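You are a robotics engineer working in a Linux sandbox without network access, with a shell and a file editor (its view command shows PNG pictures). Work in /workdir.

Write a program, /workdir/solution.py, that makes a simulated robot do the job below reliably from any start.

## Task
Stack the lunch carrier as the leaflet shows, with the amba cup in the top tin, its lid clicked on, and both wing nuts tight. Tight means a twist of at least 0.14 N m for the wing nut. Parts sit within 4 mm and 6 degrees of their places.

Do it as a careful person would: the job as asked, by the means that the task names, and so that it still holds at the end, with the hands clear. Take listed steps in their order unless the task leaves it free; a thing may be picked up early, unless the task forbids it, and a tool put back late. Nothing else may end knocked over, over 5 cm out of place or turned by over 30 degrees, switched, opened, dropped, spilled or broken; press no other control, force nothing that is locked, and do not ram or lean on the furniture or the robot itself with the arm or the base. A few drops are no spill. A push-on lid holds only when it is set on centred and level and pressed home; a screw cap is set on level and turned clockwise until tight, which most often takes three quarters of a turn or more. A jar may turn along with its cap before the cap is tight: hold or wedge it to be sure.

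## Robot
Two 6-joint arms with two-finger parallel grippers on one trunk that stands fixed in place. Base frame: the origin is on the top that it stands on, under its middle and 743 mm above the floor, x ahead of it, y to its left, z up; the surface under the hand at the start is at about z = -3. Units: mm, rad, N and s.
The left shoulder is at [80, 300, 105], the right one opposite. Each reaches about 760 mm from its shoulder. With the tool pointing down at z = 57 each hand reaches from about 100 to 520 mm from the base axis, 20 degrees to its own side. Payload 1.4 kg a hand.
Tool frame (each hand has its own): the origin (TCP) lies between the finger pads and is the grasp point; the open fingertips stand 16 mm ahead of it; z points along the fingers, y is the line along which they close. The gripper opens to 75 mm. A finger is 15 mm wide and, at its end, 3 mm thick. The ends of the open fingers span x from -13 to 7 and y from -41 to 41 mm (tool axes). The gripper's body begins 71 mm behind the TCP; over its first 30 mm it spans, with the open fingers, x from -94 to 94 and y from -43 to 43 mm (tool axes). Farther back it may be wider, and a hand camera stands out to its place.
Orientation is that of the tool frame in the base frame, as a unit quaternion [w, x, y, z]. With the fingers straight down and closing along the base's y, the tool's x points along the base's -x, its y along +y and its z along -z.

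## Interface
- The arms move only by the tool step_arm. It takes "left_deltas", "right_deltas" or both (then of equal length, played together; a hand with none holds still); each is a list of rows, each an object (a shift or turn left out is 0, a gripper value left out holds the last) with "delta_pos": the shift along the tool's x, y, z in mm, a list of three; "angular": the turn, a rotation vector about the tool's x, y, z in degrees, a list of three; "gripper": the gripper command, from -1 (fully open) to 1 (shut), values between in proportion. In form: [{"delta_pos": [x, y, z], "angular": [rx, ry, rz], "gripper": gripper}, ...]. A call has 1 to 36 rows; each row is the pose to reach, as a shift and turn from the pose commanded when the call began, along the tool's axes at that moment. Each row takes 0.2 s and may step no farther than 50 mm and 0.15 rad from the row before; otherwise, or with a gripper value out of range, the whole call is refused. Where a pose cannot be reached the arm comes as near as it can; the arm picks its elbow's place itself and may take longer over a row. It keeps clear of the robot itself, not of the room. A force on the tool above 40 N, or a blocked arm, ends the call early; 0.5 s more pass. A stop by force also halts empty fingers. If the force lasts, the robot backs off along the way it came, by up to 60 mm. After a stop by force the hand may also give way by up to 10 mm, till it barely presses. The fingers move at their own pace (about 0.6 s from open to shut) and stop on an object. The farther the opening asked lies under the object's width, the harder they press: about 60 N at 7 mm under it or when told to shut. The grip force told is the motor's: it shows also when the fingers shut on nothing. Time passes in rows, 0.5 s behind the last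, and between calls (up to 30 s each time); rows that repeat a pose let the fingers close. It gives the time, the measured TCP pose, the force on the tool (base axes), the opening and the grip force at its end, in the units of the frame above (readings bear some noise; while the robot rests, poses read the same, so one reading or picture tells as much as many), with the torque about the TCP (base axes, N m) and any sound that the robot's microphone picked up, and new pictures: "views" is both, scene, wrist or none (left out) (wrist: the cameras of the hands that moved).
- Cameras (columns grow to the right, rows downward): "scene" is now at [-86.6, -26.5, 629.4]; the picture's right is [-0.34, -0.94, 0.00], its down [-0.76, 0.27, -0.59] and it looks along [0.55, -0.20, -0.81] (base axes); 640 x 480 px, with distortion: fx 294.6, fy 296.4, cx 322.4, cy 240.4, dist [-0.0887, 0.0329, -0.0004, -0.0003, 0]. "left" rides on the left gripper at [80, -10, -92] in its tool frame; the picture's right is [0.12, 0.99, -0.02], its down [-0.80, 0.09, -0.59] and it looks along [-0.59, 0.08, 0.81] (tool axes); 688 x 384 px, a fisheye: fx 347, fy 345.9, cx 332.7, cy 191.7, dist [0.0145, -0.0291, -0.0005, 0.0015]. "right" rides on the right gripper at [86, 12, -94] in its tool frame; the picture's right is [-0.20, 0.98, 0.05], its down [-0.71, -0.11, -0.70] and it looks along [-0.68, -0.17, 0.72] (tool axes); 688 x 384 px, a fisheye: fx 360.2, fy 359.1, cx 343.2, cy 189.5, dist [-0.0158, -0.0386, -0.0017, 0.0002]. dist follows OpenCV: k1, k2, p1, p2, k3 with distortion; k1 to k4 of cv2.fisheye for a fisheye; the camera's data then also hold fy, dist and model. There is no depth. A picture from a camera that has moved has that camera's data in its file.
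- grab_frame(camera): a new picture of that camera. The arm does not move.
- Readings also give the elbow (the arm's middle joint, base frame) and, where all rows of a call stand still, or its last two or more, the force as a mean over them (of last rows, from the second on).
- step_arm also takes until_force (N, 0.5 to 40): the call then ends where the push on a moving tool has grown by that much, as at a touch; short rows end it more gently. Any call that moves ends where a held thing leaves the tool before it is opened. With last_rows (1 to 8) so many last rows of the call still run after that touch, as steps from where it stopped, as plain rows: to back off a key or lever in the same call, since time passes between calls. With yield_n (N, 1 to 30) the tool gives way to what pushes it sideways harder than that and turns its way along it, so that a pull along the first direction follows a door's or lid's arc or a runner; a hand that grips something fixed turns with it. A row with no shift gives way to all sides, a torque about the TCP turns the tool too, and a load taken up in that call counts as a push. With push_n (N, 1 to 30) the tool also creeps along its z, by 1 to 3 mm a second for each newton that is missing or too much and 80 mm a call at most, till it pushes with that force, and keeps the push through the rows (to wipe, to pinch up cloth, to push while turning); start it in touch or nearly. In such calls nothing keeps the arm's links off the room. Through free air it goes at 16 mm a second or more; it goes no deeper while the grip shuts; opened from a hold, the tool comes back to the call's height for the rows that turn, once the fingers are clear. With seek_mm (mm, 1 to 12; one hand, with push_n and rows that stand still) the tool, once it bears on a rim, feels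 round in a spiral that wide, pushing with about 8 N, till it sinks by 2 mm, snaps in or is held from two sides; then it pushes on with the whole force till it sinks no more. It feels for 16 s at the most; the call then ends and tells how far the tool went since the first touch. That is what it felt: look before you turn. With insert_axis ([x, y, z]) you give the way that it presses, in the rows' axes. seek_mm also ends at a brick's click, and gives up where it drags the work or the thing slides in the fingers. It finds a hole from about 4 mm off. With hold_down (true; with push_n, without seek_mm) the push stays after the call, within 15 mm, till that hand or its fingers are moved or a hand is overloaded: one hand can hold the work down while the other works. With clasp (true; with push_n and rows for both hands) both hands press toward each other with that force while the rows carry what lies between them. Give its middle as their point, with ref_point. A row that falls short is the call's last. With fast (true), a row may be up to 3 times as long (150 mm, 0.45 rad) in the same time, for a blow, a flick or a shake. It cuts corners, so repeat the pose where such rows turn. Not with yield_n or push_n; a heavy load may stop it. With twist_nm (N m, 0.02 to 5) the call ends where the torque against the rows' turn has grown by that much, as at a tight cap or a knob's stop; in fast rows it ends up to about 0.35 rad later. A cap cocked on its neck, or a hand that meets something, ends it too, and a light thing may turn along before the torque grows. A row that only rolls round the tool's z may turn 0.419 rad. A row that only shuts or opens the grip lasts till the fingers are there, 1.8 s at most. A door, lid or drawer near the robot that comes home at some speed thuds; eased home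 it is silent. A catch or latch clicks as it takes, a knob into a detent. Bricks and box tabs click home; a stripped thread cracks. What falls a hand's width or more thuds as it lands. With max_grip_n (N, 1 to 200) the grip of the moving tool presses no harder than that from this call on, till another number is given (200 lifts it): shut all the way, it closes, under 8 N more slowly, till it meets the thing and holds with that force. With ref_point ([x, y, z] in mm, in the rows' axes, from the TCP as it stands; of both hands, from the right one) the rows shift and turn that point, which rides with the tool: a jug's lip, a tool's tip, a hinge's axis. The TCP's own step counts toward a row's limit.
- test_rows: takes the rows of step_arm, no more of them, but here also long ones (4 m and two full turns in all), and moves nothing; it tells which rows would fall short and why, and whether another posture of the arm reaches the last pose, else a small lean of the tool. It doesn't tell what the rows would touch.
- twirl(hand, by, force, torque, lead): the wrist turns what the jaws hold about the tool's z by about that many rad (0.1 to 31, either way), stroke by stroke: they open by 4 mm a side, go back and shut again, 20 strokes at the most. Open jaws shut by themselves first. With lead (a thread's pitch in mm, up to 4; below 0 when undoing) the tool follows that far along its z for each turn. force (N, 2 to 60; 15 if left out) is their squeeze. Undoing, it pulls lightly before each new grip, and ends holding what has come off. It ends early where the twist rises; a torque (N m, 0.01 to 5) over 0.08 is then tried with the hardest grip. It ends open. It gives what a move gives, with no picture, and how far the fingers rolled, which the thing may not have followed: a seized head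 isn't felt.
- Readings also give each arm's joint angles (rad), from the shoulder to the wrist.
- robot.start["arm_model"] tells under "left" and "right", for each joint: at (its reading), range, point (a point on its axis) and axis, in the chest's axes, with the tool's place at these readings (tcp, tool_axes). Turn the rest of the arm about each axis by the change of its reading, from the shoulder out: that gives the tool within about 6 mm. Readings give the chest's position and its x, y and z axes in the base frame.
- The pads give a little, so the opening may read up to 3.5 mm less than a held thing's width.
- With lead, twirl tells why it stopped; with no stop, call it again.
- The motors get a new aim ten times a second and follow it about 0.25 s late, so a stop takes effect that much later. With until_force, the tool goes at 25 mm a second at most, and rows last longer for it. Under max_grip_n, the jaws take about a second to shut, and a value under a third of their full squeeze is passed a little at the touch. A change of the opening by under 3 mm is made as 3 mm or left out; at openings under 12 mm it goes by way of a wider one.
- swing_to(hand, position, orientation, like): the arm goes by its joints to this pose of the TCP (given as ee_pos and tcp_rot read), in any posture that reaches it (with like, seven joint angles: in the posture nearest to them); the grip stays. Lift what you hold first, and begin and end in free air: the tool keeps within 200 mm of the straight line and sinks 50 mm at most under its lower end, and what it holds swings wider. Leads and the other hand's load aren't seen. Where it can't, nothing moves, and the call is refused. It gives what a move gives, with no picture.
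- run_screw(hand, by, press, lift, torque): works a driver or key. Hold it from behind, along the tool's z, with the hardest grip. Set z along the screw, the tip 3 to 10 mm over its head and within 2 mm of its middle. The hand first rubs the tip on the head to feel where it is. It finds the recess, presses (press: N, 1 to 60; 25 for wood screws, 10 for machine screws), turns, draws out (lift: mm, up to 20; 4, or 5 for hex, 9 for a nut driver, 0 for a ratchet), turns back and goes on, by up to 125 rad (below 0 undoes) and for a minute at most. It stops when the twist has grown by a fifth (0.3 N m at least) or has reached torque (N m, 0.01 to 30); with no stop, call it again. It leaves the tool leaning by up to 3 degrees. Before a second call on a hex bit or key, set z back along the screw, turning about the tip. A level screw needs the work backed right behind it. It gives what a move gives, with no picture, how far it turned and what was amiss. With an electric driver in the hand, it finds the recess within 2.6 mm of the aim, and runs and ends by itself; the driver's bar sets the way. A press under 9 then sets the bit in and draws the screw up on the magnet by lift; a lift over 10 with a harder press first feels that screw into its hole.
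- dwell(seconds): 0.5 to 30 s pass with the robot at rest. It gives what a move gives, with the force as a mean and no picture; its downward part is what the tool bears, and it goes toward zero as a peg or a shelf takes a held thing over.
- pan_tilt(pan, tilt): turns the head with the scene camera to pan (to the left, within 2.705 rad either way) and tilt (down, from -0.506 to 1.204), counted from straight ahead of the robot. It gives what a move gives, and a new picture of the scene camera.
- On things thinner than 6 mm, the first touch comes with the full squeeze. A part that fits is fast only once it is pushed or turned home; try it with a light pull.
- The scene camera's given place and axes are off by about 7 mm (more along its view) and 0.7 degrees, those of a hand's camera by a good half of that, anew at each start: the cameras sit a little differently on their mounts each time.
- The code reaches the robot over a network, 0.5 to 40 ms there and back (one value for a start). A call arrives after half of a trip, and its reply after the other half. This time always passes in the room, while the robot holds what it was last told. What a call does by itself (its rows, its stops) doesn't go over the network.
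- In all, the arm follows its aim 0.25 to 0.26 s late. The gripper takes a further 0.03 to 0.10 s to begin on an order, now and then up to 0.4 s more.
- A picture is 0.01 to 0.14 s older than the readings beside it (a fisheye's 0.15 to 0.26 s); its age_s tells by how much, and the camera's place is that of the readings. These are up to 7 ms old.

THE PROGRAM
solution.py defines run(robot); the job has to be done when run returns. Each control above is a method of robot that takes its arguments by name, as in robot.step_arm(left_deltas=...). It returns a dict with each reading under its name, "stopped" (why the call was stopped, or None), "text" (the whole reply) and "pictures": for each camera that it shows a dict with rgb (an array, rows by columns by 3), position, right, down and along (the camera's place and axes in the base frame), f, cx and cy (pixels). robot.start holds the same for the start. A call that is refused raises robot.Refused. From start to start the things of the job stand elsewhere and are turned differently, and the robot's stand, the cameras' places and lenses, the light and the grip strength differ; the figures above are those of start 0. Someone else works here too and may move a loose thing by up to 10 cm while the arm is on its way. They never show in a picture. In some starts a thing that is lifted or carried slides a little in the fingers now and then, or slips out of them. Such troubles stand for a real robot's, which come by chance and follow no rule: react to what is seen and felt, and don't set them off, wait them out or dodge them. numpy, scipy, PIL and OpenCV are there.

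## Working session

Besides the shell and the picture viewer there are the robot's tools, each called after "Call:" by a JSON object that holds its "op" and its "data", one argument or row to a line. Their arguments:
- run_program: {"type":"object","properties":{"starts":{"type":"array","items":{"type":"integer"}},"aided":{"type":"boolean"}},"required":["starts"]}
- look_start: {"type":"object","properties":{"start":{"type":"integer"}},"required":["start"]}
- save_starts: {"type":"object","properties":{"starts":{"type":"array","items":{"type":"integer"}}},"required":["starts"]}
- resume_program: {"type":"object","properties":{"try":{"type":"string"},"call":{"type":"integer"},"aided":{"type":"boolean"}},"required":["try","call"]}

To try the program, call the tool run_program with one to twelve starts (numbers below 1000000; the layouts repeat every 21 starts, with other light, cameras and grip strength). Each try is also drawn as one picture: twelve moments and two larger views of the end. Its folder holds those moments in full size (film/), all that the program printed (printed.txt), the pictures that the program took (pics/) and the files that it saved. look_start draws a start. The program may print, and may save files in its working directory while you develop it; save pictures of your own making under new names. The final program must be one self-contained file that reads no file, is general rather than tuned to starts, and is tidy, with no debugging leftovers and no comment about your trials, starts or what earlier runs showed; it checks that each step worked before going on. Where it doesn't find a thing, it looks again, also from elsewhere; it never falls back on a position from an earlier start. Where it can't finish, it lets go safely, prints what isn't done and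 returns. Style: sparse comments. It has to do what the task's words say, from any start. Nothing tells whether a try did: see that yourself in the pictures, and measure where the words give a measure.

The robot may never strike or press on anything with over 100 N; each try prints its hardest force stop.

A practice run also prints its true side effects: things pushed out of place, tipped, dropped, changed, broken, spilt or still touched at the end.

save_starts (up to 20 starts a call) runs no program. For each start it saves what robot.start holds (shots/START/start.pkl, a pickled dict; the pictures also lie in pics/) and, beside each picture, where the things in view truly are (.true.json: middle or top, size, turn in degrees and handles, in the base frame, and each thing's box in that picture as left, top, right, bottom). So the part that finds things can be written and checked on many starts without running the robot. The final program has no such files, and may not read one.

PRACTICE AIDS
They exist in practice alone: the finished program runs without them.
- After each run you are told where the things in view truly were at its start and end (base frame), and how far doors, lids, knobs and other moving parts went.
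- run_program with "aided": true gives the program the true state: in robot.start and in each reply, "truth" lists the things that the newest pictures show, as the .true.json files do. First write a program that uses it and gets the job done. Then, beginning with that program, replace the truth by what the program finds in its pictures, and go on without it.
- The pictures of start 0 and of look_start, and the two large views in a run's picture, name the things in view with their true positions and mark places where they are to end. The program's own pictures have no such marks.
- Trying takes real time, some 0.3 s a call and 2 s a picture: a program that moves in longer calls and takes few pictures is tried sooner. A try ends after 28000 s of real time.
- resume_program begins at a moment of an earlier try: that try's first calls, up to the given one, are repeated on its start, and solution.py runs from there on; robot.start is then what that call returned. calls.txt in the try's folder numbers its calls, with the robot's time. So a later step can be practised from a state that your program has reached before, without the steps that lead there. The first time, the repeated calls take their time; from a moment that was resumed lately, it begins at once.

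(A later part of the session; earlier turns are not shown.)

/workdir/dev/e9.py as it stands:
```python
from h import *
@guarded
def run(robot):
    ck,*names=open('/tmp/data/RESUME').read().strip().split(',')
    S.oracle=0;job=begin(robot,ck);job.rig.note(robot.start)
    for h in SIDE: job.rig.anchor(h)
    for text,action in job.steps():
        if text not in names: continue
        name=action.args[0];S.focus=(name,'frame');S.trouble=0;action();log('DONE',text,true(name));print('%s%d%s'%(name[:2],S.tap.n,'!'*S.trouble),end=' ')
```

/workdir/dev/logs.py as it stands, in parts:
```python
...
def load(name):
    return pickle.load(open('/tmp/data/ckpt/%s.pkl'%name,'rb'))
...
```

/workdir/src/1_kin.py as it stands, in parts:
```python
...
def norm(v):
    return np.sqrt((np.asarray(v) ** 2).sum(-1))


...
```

```bash
cat /tmp/bash_jobs.1000/8d8985ab6130/stdout | cut -c1-500; cd /workdir/dev; python3 - <<'EOF'
from logs import *
np.set_printoptions(precision=2,suppress=True,floatmode='fixed')
for grp,ids in(('tins',(0,1,2,3)),('cup',(4,)),('cap',(5,)),('lid',(6,)),('handle',(7,)),('nuts',(8,9))):
  for net in('-','f_q'):
    rows=[]
    for f in glob.glob('/tmp/data/cmp_*[0-9]_%s.npy'%net):
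        a=np.load(f)
        for i in ids:
            k=a[a[:,1]==i]
            if len(k): rows.append([*k[:,2:5].mean(0),k[k[:,6]==1,5].mean(),k[k[:,6]==0,5].mean()])
    r=np.array(rows);d=norm(r[:,:2]);print(grp,net,len(r),'xy rms %.2f max %.2f'%(np.sqrt((d**2).mean()),d.max()),'z %.2f±%.2f'%(r[:,2].mean(),r[:,2].std()),'seen',r[:,3:].mean(0),'min',r[:,3:].min(0))
EOF
```

```text
f_q h red84/1/5.3 green60/2/7.6 blue90/9/6.2 cream93/0/5.9 ear88/158/2.2 tip81/216/1.6 foot91/17/1.4 frame52/7/4.9 knob75/9/3.9 eye70/83/1.9 gripe86/29/1.9 grip86/2/3.7 cup77/0/2.5 cap94/0/1.8 well90/1/4.6 nut96/46/1.2 wing89/115/1.3 hub93/66/1.7 finge94/172/1.7 block58/131/4.5 ALL 86.3/1169/2.22
f_q s red96/0/2.5 green78/0/1.6 blue96/11/2.7 cream88/0/1.8 ear95/68/1.3 tip91/33/1.5 foot99/2/0.7 frame78/1/3.1 knob92/2/1.8 eye65/38/1.5 gripe74/37/1.6 grip80/4/2.0 cup93/0/0.9 cap100/0/1.0 well100/0/1.2 nut99/13/1.0 wing78/16/1.5 hub95/4/2.5 block78/18/2.0 ALL 89.7/310/1.50
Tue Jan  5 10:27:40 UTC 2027
tins - 40 xy rms 0.88 max 2.00 z 0.46±0.56 seen [2.78 2.31] min [2.00 1.52]
tins f_q 40 xy rms 0.91 max 2.17 z 0.30±0.59 seen [3.31 1.95] min [1.45 1.35]
cup - 10 xy rms 0.88 max 1.43 z 0.08±0.51 seen [2.69 1.47] min [2.42 0.08]
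cup f_q 10 xy rms 0.66 max 1.15 z 0.03±0.48 seen [2.57 1.07] min [1.90 0.15]
cap - 10 xy rms 0.76 max 1.58 z -0.35±0.49 seen [2.58 1.84] min [2.46 0.55]
cap f_q 10 xy rms 0.98 max 1.70 z -0.53±0.46 seen [2.36 1.38] min [2.11 0.70]
lid - 10 xy rms 0.74 max 1.12 z 2.30±0.31 seen [2.58 2.04] min [2.44 2.00]
lid f_q 10 xy rms 0.65 max 1.03 z 2.15±0.43 seen [2.58 2.03] min [2.36 1.43]
handle - 10 xy rms 0.97 max 1.47 z -0.77±0.70 seen [2.15 0.63] min [1.73 0.25]
handle f_q 10 xy rms 1.17 max 2.11 z -0.75±0.68 seen [2.26 1.05] min [1.72 0.52]
nuts - 20 xy rms 1.41 max 2.28 z 0.44±0.61 seen [3.10 1.57] min [2.13 0.61]
nuts f_q 14 xy rms 1.59 max 2.64 z 0.41±0.50 seen [3.09 1.89] min [2.24 1.17]
```

```bash
cd /workdir; ls; ls /tmp/data | head -20; cat /tmp/data/LIMIT; cat solution.py | head -40; wc src/*; ls -la dev/sol.py dev/fallback_037.py; pgrep -af janitor; df -h /workdir /tmp | cat; nproc
```

```text
dev
layouts.txt
m1.png
m2.png
nets
pics
plot_layouts.py
runs
shots
solution.py
src
start0
syn1.log
train_a.log
train_b.log
train_c.log
train_f.log
train_fq.log
LIMIT
QUICK
RESUME
backup
bias.npy
blk.pkl
ckpt
cmp_041.273_-.npy
cmp_041.273_f_q.npy
cmp_041.280_-.npy
cmp_041.280_f_q.npy
cmp_042.296_-.npy
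cmp_042.296_f_q.npy
cmp_042.298_-.npy
cmp_042.298_f_q.npy
cmp_042.300_-.npy
cmp_042.300_f_q.npy
cmp_042.302_-.npy
cmp_042.302_f_q.npy
cmp_042.304_-.npy
1700
import sys
sys.path.insert(0,'/workdir/dev')
from e9 import run
    15     60    487 src/0_head.py
   178    921   6323 src/1_kin.py
   120    717   5787 src/2_vision.py
    73    540   4045 src/3_parts.py
   422   2742  22848 src/4_world.py
   239   1697  13158 src/5_plan.py
   183   1000   9328 src/6_rig.py
    53    468   3127 src/7_grips.py
   407   2373  20706 src/8_handling.py
   473   2474  22930 src/9_job.py
  2163  12992 108739 total
-rw-r--r-- 1 agent agent 414552 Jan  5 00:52 dev/fallback_037.py
-rw-r--r-- 1 agent agent 419734 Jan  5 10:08 dev/sol.py
9345 /bin/bash ./janitor.sh
Filesystem      Size  Used Avail Use% Mounted on
/dev/vda        252G   26G   57G  31% /
/dev/vda        252G   26G   57G  31% /
2
```

```bash
cd /workdir/dev; cat fakes.sh; cat e8.py; cat use.sh; cat janitor.sh; cat build.py
```

```text
#!/bin/bash
cd /workdir/dev; echo "${@:-$(seq 0 20)}" | tr ' ' '\n' | timeout 570 xargs -P2 -n1 python3 fake.py 2>&1 | sort -n | cut -c1-200
from h import *
flag=lambda n:os.path.exists('/tmp/data/'+n)
def extra(job,hand):
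    with job.world.supposing(): job.rig.look(hand)
def collecting():
    study,pick=Job.study,Handler.pick;U=np.random.default_rng().uniform;done={}
    def more(s,name,hand,target,**k):
        done[name]=done.get(name,0)+1;e=s.entry(name);eyes=[]
        for _ in range((5 if name in NUTS else 1 if name in('cup','cap','lid') else 2)*(done[name]<2+(name in NUTS))):
            tools=np.array([target(z) for z in(e+4,s.hover(name))])@s.world.relative(hand,name);el=U(.1,.5 if name in NUTS else 1.1)
            p=min(apply(target(e+9),s.guides(name)),key=lambda g:norm(g-arm_base(OTHER[hand])));s.watch(hand,p,tools,(el,el+.15),eyes[-1:]);extra(s,OTHER[hand]);eyes.append(p-s.world.camera(OTHER[hand])[:3,3])
        return study(s,name,hand,target,**k)
    def round_about(s,name,hand,grip):
        if name in SMALL and (name,) not in done:
            done[name,]=1;s.rig.park(OTHER[hand]);sights=[]
            for _ in range(6 if name in NUTS else 3):
                el=U(.5,1.3);p=s.world.pose(name)[:3,3]
                with suppress(NoWay): s.rig.go_and_see(hand,p,U(120,230),(el,el+.15),sights[-2:]);extra(s,hand);sights.append(p-s.world.camera(hand)[:3,3])
        return pick(s,name,hand,grip)
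    Job.study,Handler.pick=more,round_about
@guarded
def run(robot):
    S.oracle=flag('ORACLE');job=begin(robot);w=job.world;quick=flag('QUICK')
    if flag('COLLECT'): collecting()
    for text,action in job.steps():
        if quick and 'tight' in text: continue
        name=getattr(action,'args',['frame'])[0]
        S.focus=(name,'frame');S.trouble=0;action();checkpoint(job);log('DONE',text,true(name),true('frame'));print('%s%d%s'%(name[:2],S.tap.n,'!'*S.trouble),*(set(PARTS)-set(w.parent) if 'finding' in text else ()),end=' ')
#!/bin/bash
printf "import sys\nsys.path.insert(0,'/workdir/dev')\nfrom $1 import run\n" > /workdir/solution.py
#!/bin/bash
while true; do find /workdir/runs/*/pics -type f -cmin +4 -delete 2>/dev/null; free -m | awk '/Mem/{print strftime("%H:%M"),$7}' >> /tmp/data/mem.log; sleep 60; done
"""build.py NET LEVELS -> dev/sol.py (all modules + weights)"""
import sys,glob,lzma,base64,os,numpy as np
sys.path.insert(0,'/workdir/dev')
def blob(name,levels):
    from train import quantise,views
    flat=np.load('/workdir/nets/%s.npy'%name);W=views(flat);b=b''
    for nm,(q,st) in quantise(flat,levels).items(): b+=np.array(q.shape,'<u2').tobytes()+st.astype('<f2').tobytes()+W[nm][-1].astype('<f2').tobytes()+q.astype(np.int8).tobytes()
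    t=base64.b85encode(lzma.compress(b,filters=[dict(id=lzma.FILTER_LZMA2,preset=9,lc=0,lp=0,pb=0)])).decode()
    open('/workdir/dev/weights.txt','w').write('\n'.join(t[i:i+120] for i in range(0,len(t),120)))
if len(sys.argv)>2: blob(sys.argv[1],float(sys.argv[2]))
s='\n'.join(open(f).read() for f in sorted(glob.glob('/workdir/src/*.py')))+'\n# The detector\'s layers: rounded weights, packed with lzma and written in base 85\nWEIGHTS = """\n'+open('/workdir/dev/weights.txt').read()+'\n"""\n'
open('/workdir/dev/sol.py','w').write(s);print(len(s))
```

```bash
cd /workdir/dev; python3 build.py; time ./fakes.sh 3 8 18 0
```

```text
419734
0 FAIL   File "/workdir/dev/sol.py", line 697, in judge_rest TypeError: cannot unpack non-iterable NoneType object 28 picks -10 [ 389. -166.] 153 cpu2 
3 FAIL   File "/workdir/dev/sol.py", line 697, in judge_rest TypeError: cannot unpack non-iterable NoneType object 28 picks -10 [ 440. -236.] 74 cpu1 
8 FAIL   File "/workdir/dev/sol.py", line 697, in judge_rest TypeError: cannot unpack non-iterable NoneType object 28 picks -10 [299. 106.] 175 cpu2 
18 FAIL   File "/workdir/dev/sol.py", line 697, in judge_rest TypeError: cannot unpack non-iterable NoneType object 28 picks -10 [ 379. -228.] 73 cpu2 
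real	0m5.495s
user	0m9.716s
sys	0m0.447s
```

```bash
cd /workdir/src; cat 0_head.py 3_parts.py 4_world.py
```

```text
"""Stacks the lunch carrier with two soft arms, guided by the head and hand cameras."""
import base64
import lzma
from collections import namedtuple
from contextlib import contextmanager, suppress
from functools import partial
from itertools import islice

import numpy as np
from scipy.ndimage import maximum_filter
from scipy.optimize import linear_sum_assignment
from scipy.spatial import cKDTree
from scipy.spatial.distance import cdist
from scipy.spatial.transform import Rotation

# The parts, in mm at scale 1, with the origin in the middle of the underside

NUTS = ("nut", "second nut")
SMALL = NUTS + ("cap",)
ROD_X, ROD_TOP, PLATE_TOP = 67.0, 220.7, 6.0
TIN_RADIUS, TIN_HEIGHT, TIN_PITCH, EAR_Z, EAR_HALF = 54.7, 45.6, 42.0, 32.7, 3.2
GRIP_Z, WING_Z = 43.0, 15.0
PAINTS = {  # logarithms of green over red, blue over green, and brightness
    "red": (-0.55, -0.08, -0.21), "green": (0.28, -0.24, -0.2), "blue": (0.15, 0.31, -0.18), "cream": (-0.03, -0.16, 0),
}


def ring(radius, z, count=72):
    return rot(2, np.linspace(0, 2 * np.pi, count))[..., 0] * radius + UP * z


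def pair(label, x, y, z):
    return [(label, (x, y, z)), (label, (-x, -y, z))]


def solid(radius, low, high, x=0.0, y=0.0, half=(0.0, 0.0), hollow=False):
    """An upright prism over a rectangle with rounded corners, or only its wall."""
    return x, y, (low + high) / 2, *half, (high - low) / 2, radius, hollow


class Part:
    def __init__(self, marks, lines, solids, mass=0.0, rest=np.eye(4)):
        self.marks, self.lines, self.solids, self.mass, self.rest = marks, lines, np.array(solids, float), mass, rest
        shell = []
        for x, y, z, a, b, c, radius, _ in self.solids:
            outline = ring(1.0, 0, 25 if radius > 50 else 13 if max(a, b, radius) > 15 else 5)[1:]
            outline = outline * radius + np.sign(outline.round(3)) * (a, b, 0) + (x, y, z)
            shell += [outline + UP * dz for dz in np.linspace(-c, c, int(c / 15) + 2)]
        self.shell = np.unique(np.concatenate(shell).round(2), axis=0)

    def distance(self, points):
        s = self.solids
        off = np.abs(points[..., None, :] - s[:, :3]) - s[:, 3:6]
        across = np.hypot(np.maximum(off[..., 0], 0), np.maximum(off[..., 1], 0)) - s[:, 6]
        across = np.where(s[:, 7] > 0, np.abs(across) - 1.5, across)
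        outside = np.hypot(np.maximum(across, 0), np.maximum(off[..., 2], 0))
        return (outside + np.minimum(np.maximum(across, off[..., 2]), 0)).min(-1)


def tin(colour, food_top=29, mass=0.28, extra=()):
    ears = [solid(11.5, EAR_Z - EAR_HALF, EAR_Z + EAR_HALF, x) for x in (ROD_X, -ROD_X)]
    return Part([(colour, (0, 0, TIN_HEIGHT)), *pair("ear", ROD_X, 0, EAR_Z), *extra],
                [("rim", ring(TIN_RADIUS, TIN_HEIGHT))],
                [solid(TIN_RADIUS, 0, 46, hollow=True), solid(TIN_RADIUS, 0, food_top), *ears], mass)


NUT_RESTS = raised(np.array([6.5, 6.7, 8])) @ pose(r=rot(0, np.radians([90, 118, 0]))) @ raised(-8)
NUT = Part([("nut", (0, 0, 8)), ("hub", (0, 0, 0)), *pair("wing", 12, 0, WING_Z)], [],
           [solid(6.5, 0, 10), solid(1.7, 5, 18.4, half=(14, 0))], rest=NUT_RESTS[0])
PARTS = {
    "frame": Part([("frame", (0, 0, PLATE_TOP)), *pair("tip", ROD_X, 0, ROD_TOP), *pair("foot", ROD_X, 0, PLATE_TOP)],
                  [("plate", ring(59.7, PLATE_TOP - 0.3)),
                   *[("rod", np.linspace((x, 0, 9), (x, 0, ROD_TOP - 2), 50)) for x in (ROD_X, -ROD_X)]],
                  [solid(60, 0, PLATE_TOP), solid(11, 0, PLATE_TOP, half=(ROD_X, 0)),
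                   solid(2.8, 0, ROD_TOP, ROD_X), solid(2.8, 0, ROD_TOP, -ROD_X)], 0.25),
    "red": tin("red"), "green": tin("green"), "blue": tin("blue"),
    "cream": tin("cream", 14, 0.17, [("well", (0, 0, 14))]),
    "cup": Part([("cup", (0, 0, 27))], [("cuprim", ring(20.2, 27, 48))], [solid(21, 0, 27)], 0.04),
    "cap": Part([("cap", (0, 0, 9.4))], [("capedge", ring(24.3, 9.2, 48))], [solid(24.5, 0, 9.4)]),
    "lid": Part([("knob", (0, 0, 30))], [("plate", ring(56, 4.6))],
                [solid(56, 0, 7), solid(36, 0, 13), solid(13, 0, 30)], 0.09),
    "handle": Part([("grip", (0, 0, GRIP_Z)), *pair("eye", ROD_X, 0, 3.2), *pair("gripend", 0, 32, GRIP_Z)], [],
                   [solid(11, 0, 6, half=(ROD_X, 0)), solid(7, 0, 6, half=(0, 41)), solid(3, 0, 46, y=42),
                    solid(3, 0, 46, y=-42), solid(8, 35, 51, half=(0, 26))], 0.07),
    NUTS[0]: NUT, NUTS[1]: NUT,
    "block": Part(pair("block", 44, 0, 16), [], [solid(4, 0, 22, half=(52, 18)), solid(4, 0, 45, half=(52, 9))]),
}

# What is where: one Kalman filter over the arms' errors, the cameras' mounts and the parts

def spread(mm, rad):
    return np.r_[np.broadcast_to(mm, 3), np.broadcast_to(rad, 3)]


def on_table(mm, rad):
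    return spread((mm, mm, 0.2), (0.003, 0.003, rad))


class World:
    ARM_PRIOR = {
        "offset": ((0, 8, 4, 0, 0, 0), (7, 14, 13, 45, 40, 40)),
        "flex": ((0, 0.6, 0.3, 6, 17, 10), (0.1, 0.8, 1.5, 5, 7, 10)),
        "play": ((2.3, 0.8, 0.6, 1.3, 1.5, 1.7), (1, 0.8, 0.8, 1, 1, 1.2)),
        "drift": (0, (2, 2, 2, 4, 4, 4)),
    }
    PLAY = 0.004

    def __init__(self, start):
        self.detect = Detector()
        self.lens = {name: Lens(picture) for name, picture in start["pictures"].items()}
        self.q = {hand: read_joints(hand, start) for hand in SIDE}
        self.gap = {hand: start[hand + "_finger_gap"] for hand in SIDE}
        self.slack = {hand: np.zeros(6) for hand in SIDE}
        self.mount = {hand: inv(fk(hand, self.q[hand])) @ camera_pose(start["pictures"][hand]) for hand in SIDE}
        self.head = camera_pose(start["pictures"]["scene"])
        self.parent, self.local, self.rest_votes, self.last_view = {}, {}, {}, None
        self.board_points, self.block_ends = np.zeros((0, 3)), np.zeros((0, 3))
        self.paint = {name: [PAINTS[name]] for name in TINS}
        blocks = {"scale": (0.97, [0.035]), "table": (-4, [5]),
                  "head": (0, spread(6, 0.012)), "shake": (0, spread(1, 0.003))}
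        for hand in SIDE:
            blocks[hand, "mount"] = 0, spread((3, 3, 6), 0.007)
            blocks[hand, "base"] = 0, spread(20, (0.012, 0.025, 0.002))
            for name, (mean, sigma) in self.ARM_PRIOR.items():
                blocks[hand, name] = np.multiply(mean, 1e-3), np.multiply(sigma, 1e-3)
        blocks.update({name: (0, np.ones(6)) for name in PARTS})
        ends = np.cumsum([len(sigma) for _, sigma in blocks.values()])
        self.slot = {name: slice(end - len(block[1]), end) for (name, block), end in zip(blocks.items(), ends)}
        self.x = np.concatenate([np.broadcast_to(mean, len(sigma)) for mean, sigma in blocks.values()])
        self.cov = np.diag(np.concatenate([sigma for _, sigma in blocks.values()]) ** 2)
        for hand in SIDE:
            self.trust_reading(hand)

    def trust_reading(self, hand):
        """Low in front of its shoulder a hand is within millimetres of its reading, whatever the joints' errors."""
        spots = np.array([(300, 300, 30), (500, 300, 30), (400, 100, 30), (400, 500, 30)]) * (1, SIDE[hand], 1)
        tries = np.vstack([self.x, self.x + 1e-5 * np.eye(len(self.x))])
        miss = (self.tool(hand, ik(hand, pose(spots, DOWN)), tries[:, None])[..., :3, 3] - spots).reshape(len(tries), -1)
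        jac = (miss[1:] - miss[0]).T / 1e-5
        gain = self.cov @ jac.T @ np.linalg.inv(jac @ self.cov @ jac.T + np.diag(np.square([2.5] * 6 + [15, 30, 3] * 2)))
        self.x, self.cov = self.x - gain @ miss[0], self.cov - gain @ jac @ self.cov

    @property
    def scale(self):
        return self.x[self.slot["scale"]][0]

    @property
    def table(self):
        return self.x[self.slot["table"]][0]

    def held(self, hand):
        return next((name for name, parent in self.parent.items() if parent == hand), None)

    def load(self, hand):
        name = self.held(hand)
        return (PARTS[name].mass, apply(self.local[name], 20 * UP)) if name else (0.0, UP)

    def joint_error(self, hand, q, x=None):
        x = self.x if x is None else x
        offset, flex, play, drift = (x[..., self.slot[hand, name]] for name in self.ARM_PRIOR)
        return offset + flex * sum(gravity(hand, q, self.load(hand))) + play * self.slack[hand] + drift

    def stand(self, hand, x=None):
        """How the whole arm lies off its supposed place."""
        x = self.x if x is None else x
        return shifted(pose(arm_base(hand)), x[..., self.slot[hand, "base"]]) @ pose(-arm_base(hand))

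    def tool(self, hand, q, x=None):
        return self.stand(hand, x) @ fk(hand, q + self.joint_error(hand, q, x))

    def joints(self, hand, tool):
        """The readings at which the tool truly stands at these poses."""
        q = ik(hand, inv(self.stand(hand)) @ tool)
        return q - self.joint_error(hand, q)

    def jacobian(self, hand, point):
        q = self.q[hand]
        return jacobian(hand, q + self.joint_error(hand, q), apply(inv(self.stand(hand)), point))

    def pose(self, name, x=None):
        x = self.x if x is None else x
        if name == "table":
            return raised(x[..., self.slot[name]][..., 0])
        if name in SIDE:
            return self.tool(name, self.q[name], x)
        return self.pose(self.parent[name], x) @ shifted(self.local[name], x[..., self.slot[name]])

    def relative(self, name, to):
        return inv(self.pose(to)) @ self.pose(name)

    def camera(self, name, x=None):
        x = self.x if x is None else x
        if name == "scene":
            return self.head @ shifted(pose(), x[..., self.slot["head"]] + x[..., self.slot["shake"]])
        return self.pose(name, x) @ self.mount[name] @ shifted(pose(), x[..., self.slot[name, "mount"]])

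    def fade(self, block, keep, sigma):
        slot = self.slot[block]
        self.x[slot] *= keep
        self.cov[slot] *= np.reshape(keep, (-1, 1))
        self.cov[:, slot] *= keep
        self.cov[slot, slot] += np.diag(np.square(sigma))

    def put(self, name, parent, local, sigma):
        self.parent[name], self.local[name] = parent, local
        self.fade(name, 0.0, sigma)

    def attach(self, name, parent, sigma):
        self.put(name, parent, self.relative(name, parent), sigma)

    def thread(self, name):
        """Take the nut to sit square on its rod, at about the height and turn believed."""
        nut = self.relative(name, "frame")
        place = pose((np.sign(nut[0, 3]) * ROD_X * self.scale, 0, nut[2, 3]), rot(2, bearing(nut[:3, 0])))
        self.put(name, "frame", place, spread((0.2, 0.2, 1), (0.01, 0.01, 0.3)))

    def on_cap(self, point):
        return self.parent.get("cap") == "table" and norm(point[:2] - self.pose("cap")[:2, 3]) < 29

    def lay(self, name, place, yaw, mm, rad, rest=None):
        """Take the part to rest on the table, or a nut on the cap."""
        height = 9 * self.scale if name in NUTS and self.on_cap(place) else 0
        if rest is None:
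            rest, self.rest_votes[name] = PARTS[name].rest, 0
        local = pose((*place[:2], height), rot(2, yaw)) @ rest
        sigma = on_table(mm, rad) + (spread((0, 0, 3), (0.1, 0.1, 0)) if name in NUTS + ("block",) else 0)
        self.put(name, "table", local, sigma)
        if not height and any(self.gap_between(name, other) < 2 for other in self.parent
                              if other != name and self.parent[other] == "table"):
            self.doubt(name, spread((0, 0, 12), (0.25, 0.25, 0)))

    def gap_between(self, name, other):
        return PARTS[other].distance(apply(self.relative(name, other), PARTS[name].shell * self.scale) / self.scale).min()

    def settle(self, name, mm, rad):
        flat = self.pose(name) @ inv(PARTS[name].rest)
        self.lay(name, flat[:3, 3], bearing(flat[:3, 0]), mm, rad)

    @contextmanager
    def supposing(self):
        saved = self.x.copy(), self.cov.copy(), dict(self.parent), dict(self.local)
        yield
        self.x, self.cov, self.parent, self.local = saved

    def doubt(self, name, sigma):
        self.fade(name, 1.0, sigma)

    def doubt_height(self, name, mm):
        step = np.r_[self.pose(self.parent[name])[2, :3] * mm, 0, 0, 0]
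        self.cov[self.slot[name], self.slot[name]] += np.outer(step, step)

    def forget(self, name):
        self.parent.pop(name, None)

    def read(self, reply):
        for hand in SIDE:
            q = read_joints(hand, reply)
            step, self.q[hand], self.gap[hand] = q - self.q[hand], q, reply[hand + "_finger_gap"]
            self.slack[hand] = np.clip(self.slack[hand] - step / self.PLAY, -1, 1)
            keep = np.exp(-np.abs(step) / 0.6 - min(norm(step) * 5, 0.06))
            self.fade((hand, "drift"), keep, np.multiply(self.ARM_PRIOR["drift"][1], 1e-3) * np.sqrt(1 - keep ** 2))

    def model(self):
        """Owner, class, place and outline number of everything that a picture may show."""
        rows = []
        for hand in SIDE:
            rows += [(hand, "finger", (1, s * (self.gap[hand] / 2 + 1.3), 15.5), -1) for s in (1, -1)]
        for name in self.parent:
            rows += [(name, label, point, -1) for label, point in PARTS[name].marks]
            for label, line in PARTS[name].lines:
                rows += [(name, label, point, len(rows)) for point in line]
        owner, label, place, outline = zip(*rows)
        return np.array(owner), np.array([CLASSES.index(c) for c in label]), np.array(place), np.array(outline)

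    def project(self, camera, owner, place, x):
        """Pixels, their derivatives by the state, pixels per mm, and which lie ahead of the camera."""
        tries = np.vstack([x, x + 1e-5 * np.eye(len(x))])
        view, points = inv(self.camera(camera, tries)), np.zeros((len(tries), len(place), 3))
        for name in set(owner.tolist()):
            size = 1.0 if name in SIDE else tries[:, self.slot["scale"], None]
            points[:, owner == name] = apply(view @ self.pose(name, tries), place[owner == name] * size)
        lens, at = self.lens[camera], points[0]
        pixel = lens.pixel(at)
        slope = np.stack([lens.pixel(at + d) - pixel for d in 1e-3 * np.eye(3)], -1) / 1e-3
        jac = slope @ (points[1:] - at).transpose(1, 2, 0) / 1e-5
        return pixel, jac, lens.focal[0] / norm(at), lens.shows(at, -60)

    def drop_ray(self, camera, pixel, height):
        eye = self.camera(camera)
        ray = self.lens[camera].ray(pixel) @ eye[:3, :3].T
        return eye[:3, 3] + ray * (self.table + height * self.scale - eye[2, 3]) / np.minimum(ray[..., 2:], -1e-3)

    def match_points(self, camera, found):
        """Pair key points with detections, the surest first; also the state that they suggest."""
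        owner, label, place, outline = self.model()
        marks = np.nonzero(outline < 0)[0]
        pixel, jac, zoom, ahead = self.project(camera, owner[marks], place[marks], self.x)
        i, j = np.nonzero((label[marks, None] == found[:, 0]) & ahead[:, None])
        shift, cov, pairs = np.zeros(len(self.x)), self.cov, []
        while len(i):
            miss = found[j, 1:3] - pixel[i] - jac[i] @ shift
            noise = 2 * point_noise(found[j], zoom[i])[:, None, None] ** 2 * np.eye(2)
            scatter = ((jac.reshape(-1, len(shift)) @ cov).reshape(jac.shape) @ jac.swapaxes(1, 2))[i] + noise
            far = (miss * np.linalg.solve(scatter, miss[..., None])[..., 0]).sum(-1)
            like = found[j, 3] ** 2 * (1 + far / 8) ** -5 / np.sqrt(np.linalg.det(scatter))
            share = like / (np.bincount(i, like)[i] + np.bincount(j, like)[j] - like + 2e-5)
            best = np.argmax(np.where(far < 20, share, 0))
            if far[best] >= 20 or share[best] < 0.55:
                break
            gain = cov @ jac[i[best]].T @ np.linalg.inv(scatter[best])
            shift, cov = shift + gain @ miss[best], cov - gain @ jac[i[best]] @ cov
            pairs.append((marks[i[best]], j[best]))
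            rest = (i != i[best]) & (j != j[best])
            i, j = i[rest], j[rest]
        return np.array(pairs, int).reshape(-1, 2), self.x + shift, cov

    def reconsider(self, camera, found):
        """Allow that an arm, a held part or the frame has jumped, if that explains the picture clearly better."""
        def explained():
            return found[self.match_points(camera, found)[0][:, 1], 3].sum()

        suspects = [(name, spread(8, 0.25)) for name, parent in self.parent.items() if parent in SIDE]
        suspects += [((camera, "drift"), np.full(6, 0.02))] * (camera in SIDE)
        suspects += [("frame", on_table(40, 0.3))] * ("frame" in self.parent.values())
        best = explained() + 1.5, None
        for suspect in suspects:
            if best[0] < found[found[:, 0] < len(POINT_CLASSES), 3].sum():
                with self.supposing():
                    self.doubt(*suspect)
                    best = max(best, (explained(), suspect), key=lambda pair: pair[0])
        if best[1]:
            self.doubt(*best[1])

    def fit_loose(self, name, camera, found, score, spot, rest):
        """How well the key points and the outline fit the part with its first mark at the spot, and its place and turn."""
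        part, lens, view = PARTS[name], self.lens[camera], inv(self.camera(camera))
        zoom = lens.focal[0] / norm(apply(view, spot))
        labels = np.array([CLASSES.index(label) for label, _ in part.marks])
        shape = apply(rest, [point for _, point in part.marks]) * self.scale
        yaws = np.arange(0, 2 * np.pi, 0.07)
        places = pose(spot) @ spun(yaws) @ pose(-shape[0])
        miss = norm(lens.pixel(apply(view @ places, shape))[:, :, None] - found[:, 1:3])
        slop = 1.5 + (2 + 0.06 * norm(shape - shape[0])[:, None]) * zoom
        fit = (np.exp(-(miss / slop) ** 2 / 2) * score * (labels[:, None] == found[:, 0])).max(-1).sum(-1)
        best, outline = fit.argmax(), 0.0
        for label, line in part.lines[:1]:
            edge = found[found[:, 0] == CLASSES.index(label), 1:3]
            miss = norm(lens.pixel(apply(view @ places[best], line * self.scale))[:, None] - edge)
            outline = min(2 * (miss < 2.5 + 3 * zoom).any(-1).mean(), 1)
        return fit[best], outline, places[best, :3, 3], yaws[best]

    def plausible(self, name, spot, eye):
        """Whether the part could lie at this spot and be seen there."""
        way = (eye - spot) / norm(eye - spot)
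        if name in NUTS and "block" in self.parent:
            if PARTS["block"].distance(apply(inv(self.pose("block")), np.linspace(spot, spot + 80 * way, 20))).min() < -3:
                return False
        if name in TINS and any(norm((spot - self.pose(other)[:3, 3])[:2]) < 60 for other in self.loose_tins() if other != name):
            return False
        strayed = name in self.parent and norm(spot - self.pose(name)[:3, 3]) > 150
        return on_the_bench(spot) and way[2] > 0.3 and not strayed

    def discover(self, camera, found):
        """Put loose parts where the picture shows them, if that explains it clearly better."""
        pairs = self.match_points(camera, found)[0]
        taken = np.full(len(found), "", object)
        taken[pairs[:, 1]] = self.model()[0][pairs[:, 0]]
        for name in sorted(PARTS, key=self.parent.__contains__):
            if self.parent.get(name, "table") != "table" or name in self.parent.values():
                continue
            (label, mark), known = PARTS[name].marks[0], name in self.parent
            score = found[:, 3] * ((taken == "") | (taken == name))
            best = score[taken == name].sum() + 0.45, None
            shown = found.copy()
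            if name in TINS and not known:  # it may pass for a tin that is found already
                shown[np.isin(found[:, 0], [CLASSES.index(other) for other in self.loose_tins()]), 0] = CLASSES.index(label)
            for row in np.nonzero((shown[:, 0] == CLASSES.index(label)) & (score > 0))[0]:
                spot = self.drop_ray(camera, found[row, 1:3], apply(PARTS[name].rest, mark)[2])
                if self.plausible(name, spot, self.camera(camera)[:3, 3]):
                    fit, outline, place, yaw = self.fit_loose(name, camera, shown, score, spot, PARTS[name].rest)
                    merit = fit + outline * (not known)
                    if merit > best[0] and fit + outline > 1.2 * (known or score[row] < 0.45):
                        best = merit, (row, place, yaw, fit - score[row] > 0.25)
            if best[1]:
                row, place, yaw, turned = best[1]
                self.lay(name, place, yaw, 15, 0.2 if turned else 0.9)
                taken[row] = name
                if name in TINS:
                    self.paint[name] = [PAINTS[name]]

    def judge_rest(self, name):
        """Weigh up, with the last picture, whether a loose nut lies flat, is tipped on its wings or stands."""
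        if name not in NUTS or self.parent[name] != "table":
            return
        camera, found = self.last_view
        eye, centre = self.camera(camera), apply(self.pose(name), 8 * UP)
        rays = self.lens[camera].ray(found[found[:, 0] == CLASSES.index("nut"), 1:3])
        spots = apply(eye, rays * norm(centre - eye[:3, 3]))
        if not (norm(spots - centre) < 12).any():
            return
        spot = spots[norm(spots - centre).argmin()]
        fits, _, _, yaws = zip(*(self.fit_loose(name, camera, found, found[:, 3], spot, rest) for rest in NUT_RESTS))
        votes = self.rest_votes[name] + np.subtract(fits, (0, 0.07, 0.1))
        self.rest_votes[name], best = np.maximum(votes - votes.max(), -0.45), votes.argmax()
        if abs(NUT_RESTS[best, 2, 2] - self.pose(name)[2, 2]) > 0.3:
            self.lay(name, centre, yaws[best], 4, 0.2, NUT_RESTS[best])

    def place_block(self):
        """The block's ends are easily mistaken: put it where most sightings of them agree."""
        ends, weight = self.block_ends[:, :2], self.block_ends[:, 2] ** 2
        near = np.exp(-(norm(ends[:, None] - ends) / 14) ** 2) * weight
        support = near.sum(-1)
        ends = near @ ends / support[:, None]
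        merit = np.outer(support, support) * np.exp(-((norm(ends[:, None] - ends) - 88) / 15) ** 2)
        if merit.max(initial=0) > 0.04:
            a, b = ends[list(np.unravel_index(merit.argmax(), merit.shape))]
            if "block" not in self.parent or norm(self.pose("block")[:2, 3] - (a + b) / 2) > 20:
                self.lay("block", (a + b) / 2, bearing(a - b), 12, 0.15)

    def note_scenery(self, camera, found):
        foot, ends = (found[found[:, 0] == CLASSES.index(label)] for label in ("board", "block"))
        if camera == "scene":
            spots = self.drop_ray(camera, foot[:, 1:3], 0)
            self.board_points = np.vstack([self.board_points, spots[on_the_bench(spots)]])
        spots = self.drop_ray(camera, ends[:, 1:3], 16)
        sights = self.camera(camera)[:3, 3] - spots
        steep = on_the_bench(spots) & (sights[:, 2] > 0.3 * norm(sights))
        self.block_ends = np.vstack([self.block_ends, np.c_[spots[:, :2], ends[:, 3]][steep]])

    def loose_tins(self):
        return [name for name in TINS if self.parent.get(name) == "table"]

    def note_paint(self, name, camera, rgb):
        """Take the colour of a tin's wall where it faces the camera."""
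        lens, eye, place = self.lens[camera], self.camera(camera), self.pose(name)[:3, 3]
        arc = rot(2, bearing(eye[:3, 3] - place) + np.linspace(-0.8, 0.8, 15))[..., 0] * TIN_RADIUS
        wall = apply(inv(eye), place + np.linspace(arc + 8 * UP, arc + 28 * UP, 5).reshape(-1, 3) * self.scale)
        columns, rows = lens.pixel(wall[lens.shows(wall, 2)]).round().astype(int).T
        if len(rows) >= 20:
            colour = np.log(np.median(rgb[rows, columns], 0) + 3)
            self.paint[name].append([*np.diff(colour), 0.3 * (colour.mean() - np.log(rgb.mean()))])

    def name_tins(self):
        """Deal the loose tins' names out by their paint."""
        names = self.loose_tins()
        tins = [(self.pose(name), self.paint[name]) for name in names]
        unlike = [[norm(np.median(paint, 0) - PAINTS[name]) ** 2 for _, paint in tins] for name in names]
        for new, old in zip(*linear_sum_assignment(np.reshape(unlike, (len(names), len(names))))):
            if new != old:
                place, self.paint[names[new]] = tins[old]
                self.put(names[new], "table", inv(self.pose("table")) @ place, on_table(5, 0.1))

    def see(self, camera, picture):
        """Fit the state to a picture. Gives how much of each part was recognised."""
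        found = self.detect(picture["rgb"], camera in SIDE)
        if camera == "scene":
            self.head = camera_pose(picture)
            self.fade("shake", 0.0, spread(1, 0.003))
        self.reconsider(camera, found)
        self.discover(camera, found)
        pairs, x, cov = self.match_points(camera, found)
        owner, label, place, outline = self.model()
        i, j = pairs.T
        edge = found[(found[:, 0] >= len(POINT_CLASSES)) & (found[:, 0] != CLASSES.index("board"))]
        edge = edge[::len(edge) // 500 + 1]
        for _ in range(5):
            pixel, jac, zoom, ahead = self.project(camera, owner, place, x)
            sigma = point_noise(found[j], zoom[i])
            miss = found[j, 1:3] - pixel[i]
            trust = 1 / (1 + (norm(miss) / sigma) ** 2 / 6)
            k, e, normal = match_outlines(edge, pixel, label, outline, ahead)
            gap = ((edge[e, 1:3] - pixel[k]) * normal).sum(-1)
            across = (normal[:, None] @ jac[k])[:, 0]
            blur = point_noise(edge[e], zoom[k]) ** 2
            close = np.exp(-gap ** 2 / (12 * blur + 12 * ((across @ cov) * across).sum(-1)))
            count = np.bincount(outline[k], close, len(owner))[outline[k]]
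            rows = np.vstack([jac[i].reshape(-1, len(x)), across])
            weight = np.r_[np.repeat(trust / sigma ** 2, 2), close / blur * count / (30 + count ** 2 / 12)]
            cov = np.linalg.solve(np.eye(len(x)) + self.cov @ (rows.T * weight) @ rows, self.cov)
            x = self.x + cov @ (rows.T * weight) @ (np.r_[miss.ravel(), gap] + rows @ (x - self.x))
        self.x, self.cov = x, (cov + cov.T) / 2
        self.last_view = camera, found
        self.note_scenery(camera, found)
        seen = {name: (trust * found[j, 3])[owner[i] == name].sum() + min(close[owner[k] == name].sum() / 25, 2)
                for name in PARTS}
        for name in self.loose_tins():
            if seen[name] > 1.2:
                self.note_paint(name, camera, picture["rgb"])
        self.name_tins()
        return seen


def on_the_bench(point):
    return (np.abs(point[..., 0] - 350) < 480) & (np.abs(point[..., 1]) < 860)


def point_noise(found, zoom):
    return np.sqrt(0.1 + found[:, 4] ** 2 + (0.3 * zoom) ** 2)


def match_outlines(edge, pixel, label, outline, ahead):
    """The nearest outline piece of its class for each edge point: piece, point and the piece's normal."""
    pieces = np.nonzero((outline[:-1] >= 0) & (outline[:-1] == outline[1:]) & ahead[:-1] & ahead[1:])[0]
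    middle = (pixel[pieces] + pixel[pieces + 1]) / 2
    far, nearest = cKDTree(np.c_[label[pieces] * 1e3, middle]).query(edge[:, :3] * (1e3, 1, 1))
    points = np.nonzero(far < 40)[0]
    pieces = pieces[nearest[points]]
    along = pixel[pieces + 1] - pixel[pieces]
    return pieces, points, along[:, ::-1] * (1, -1) / (norm(along)[:, None] + 1e-9)
```

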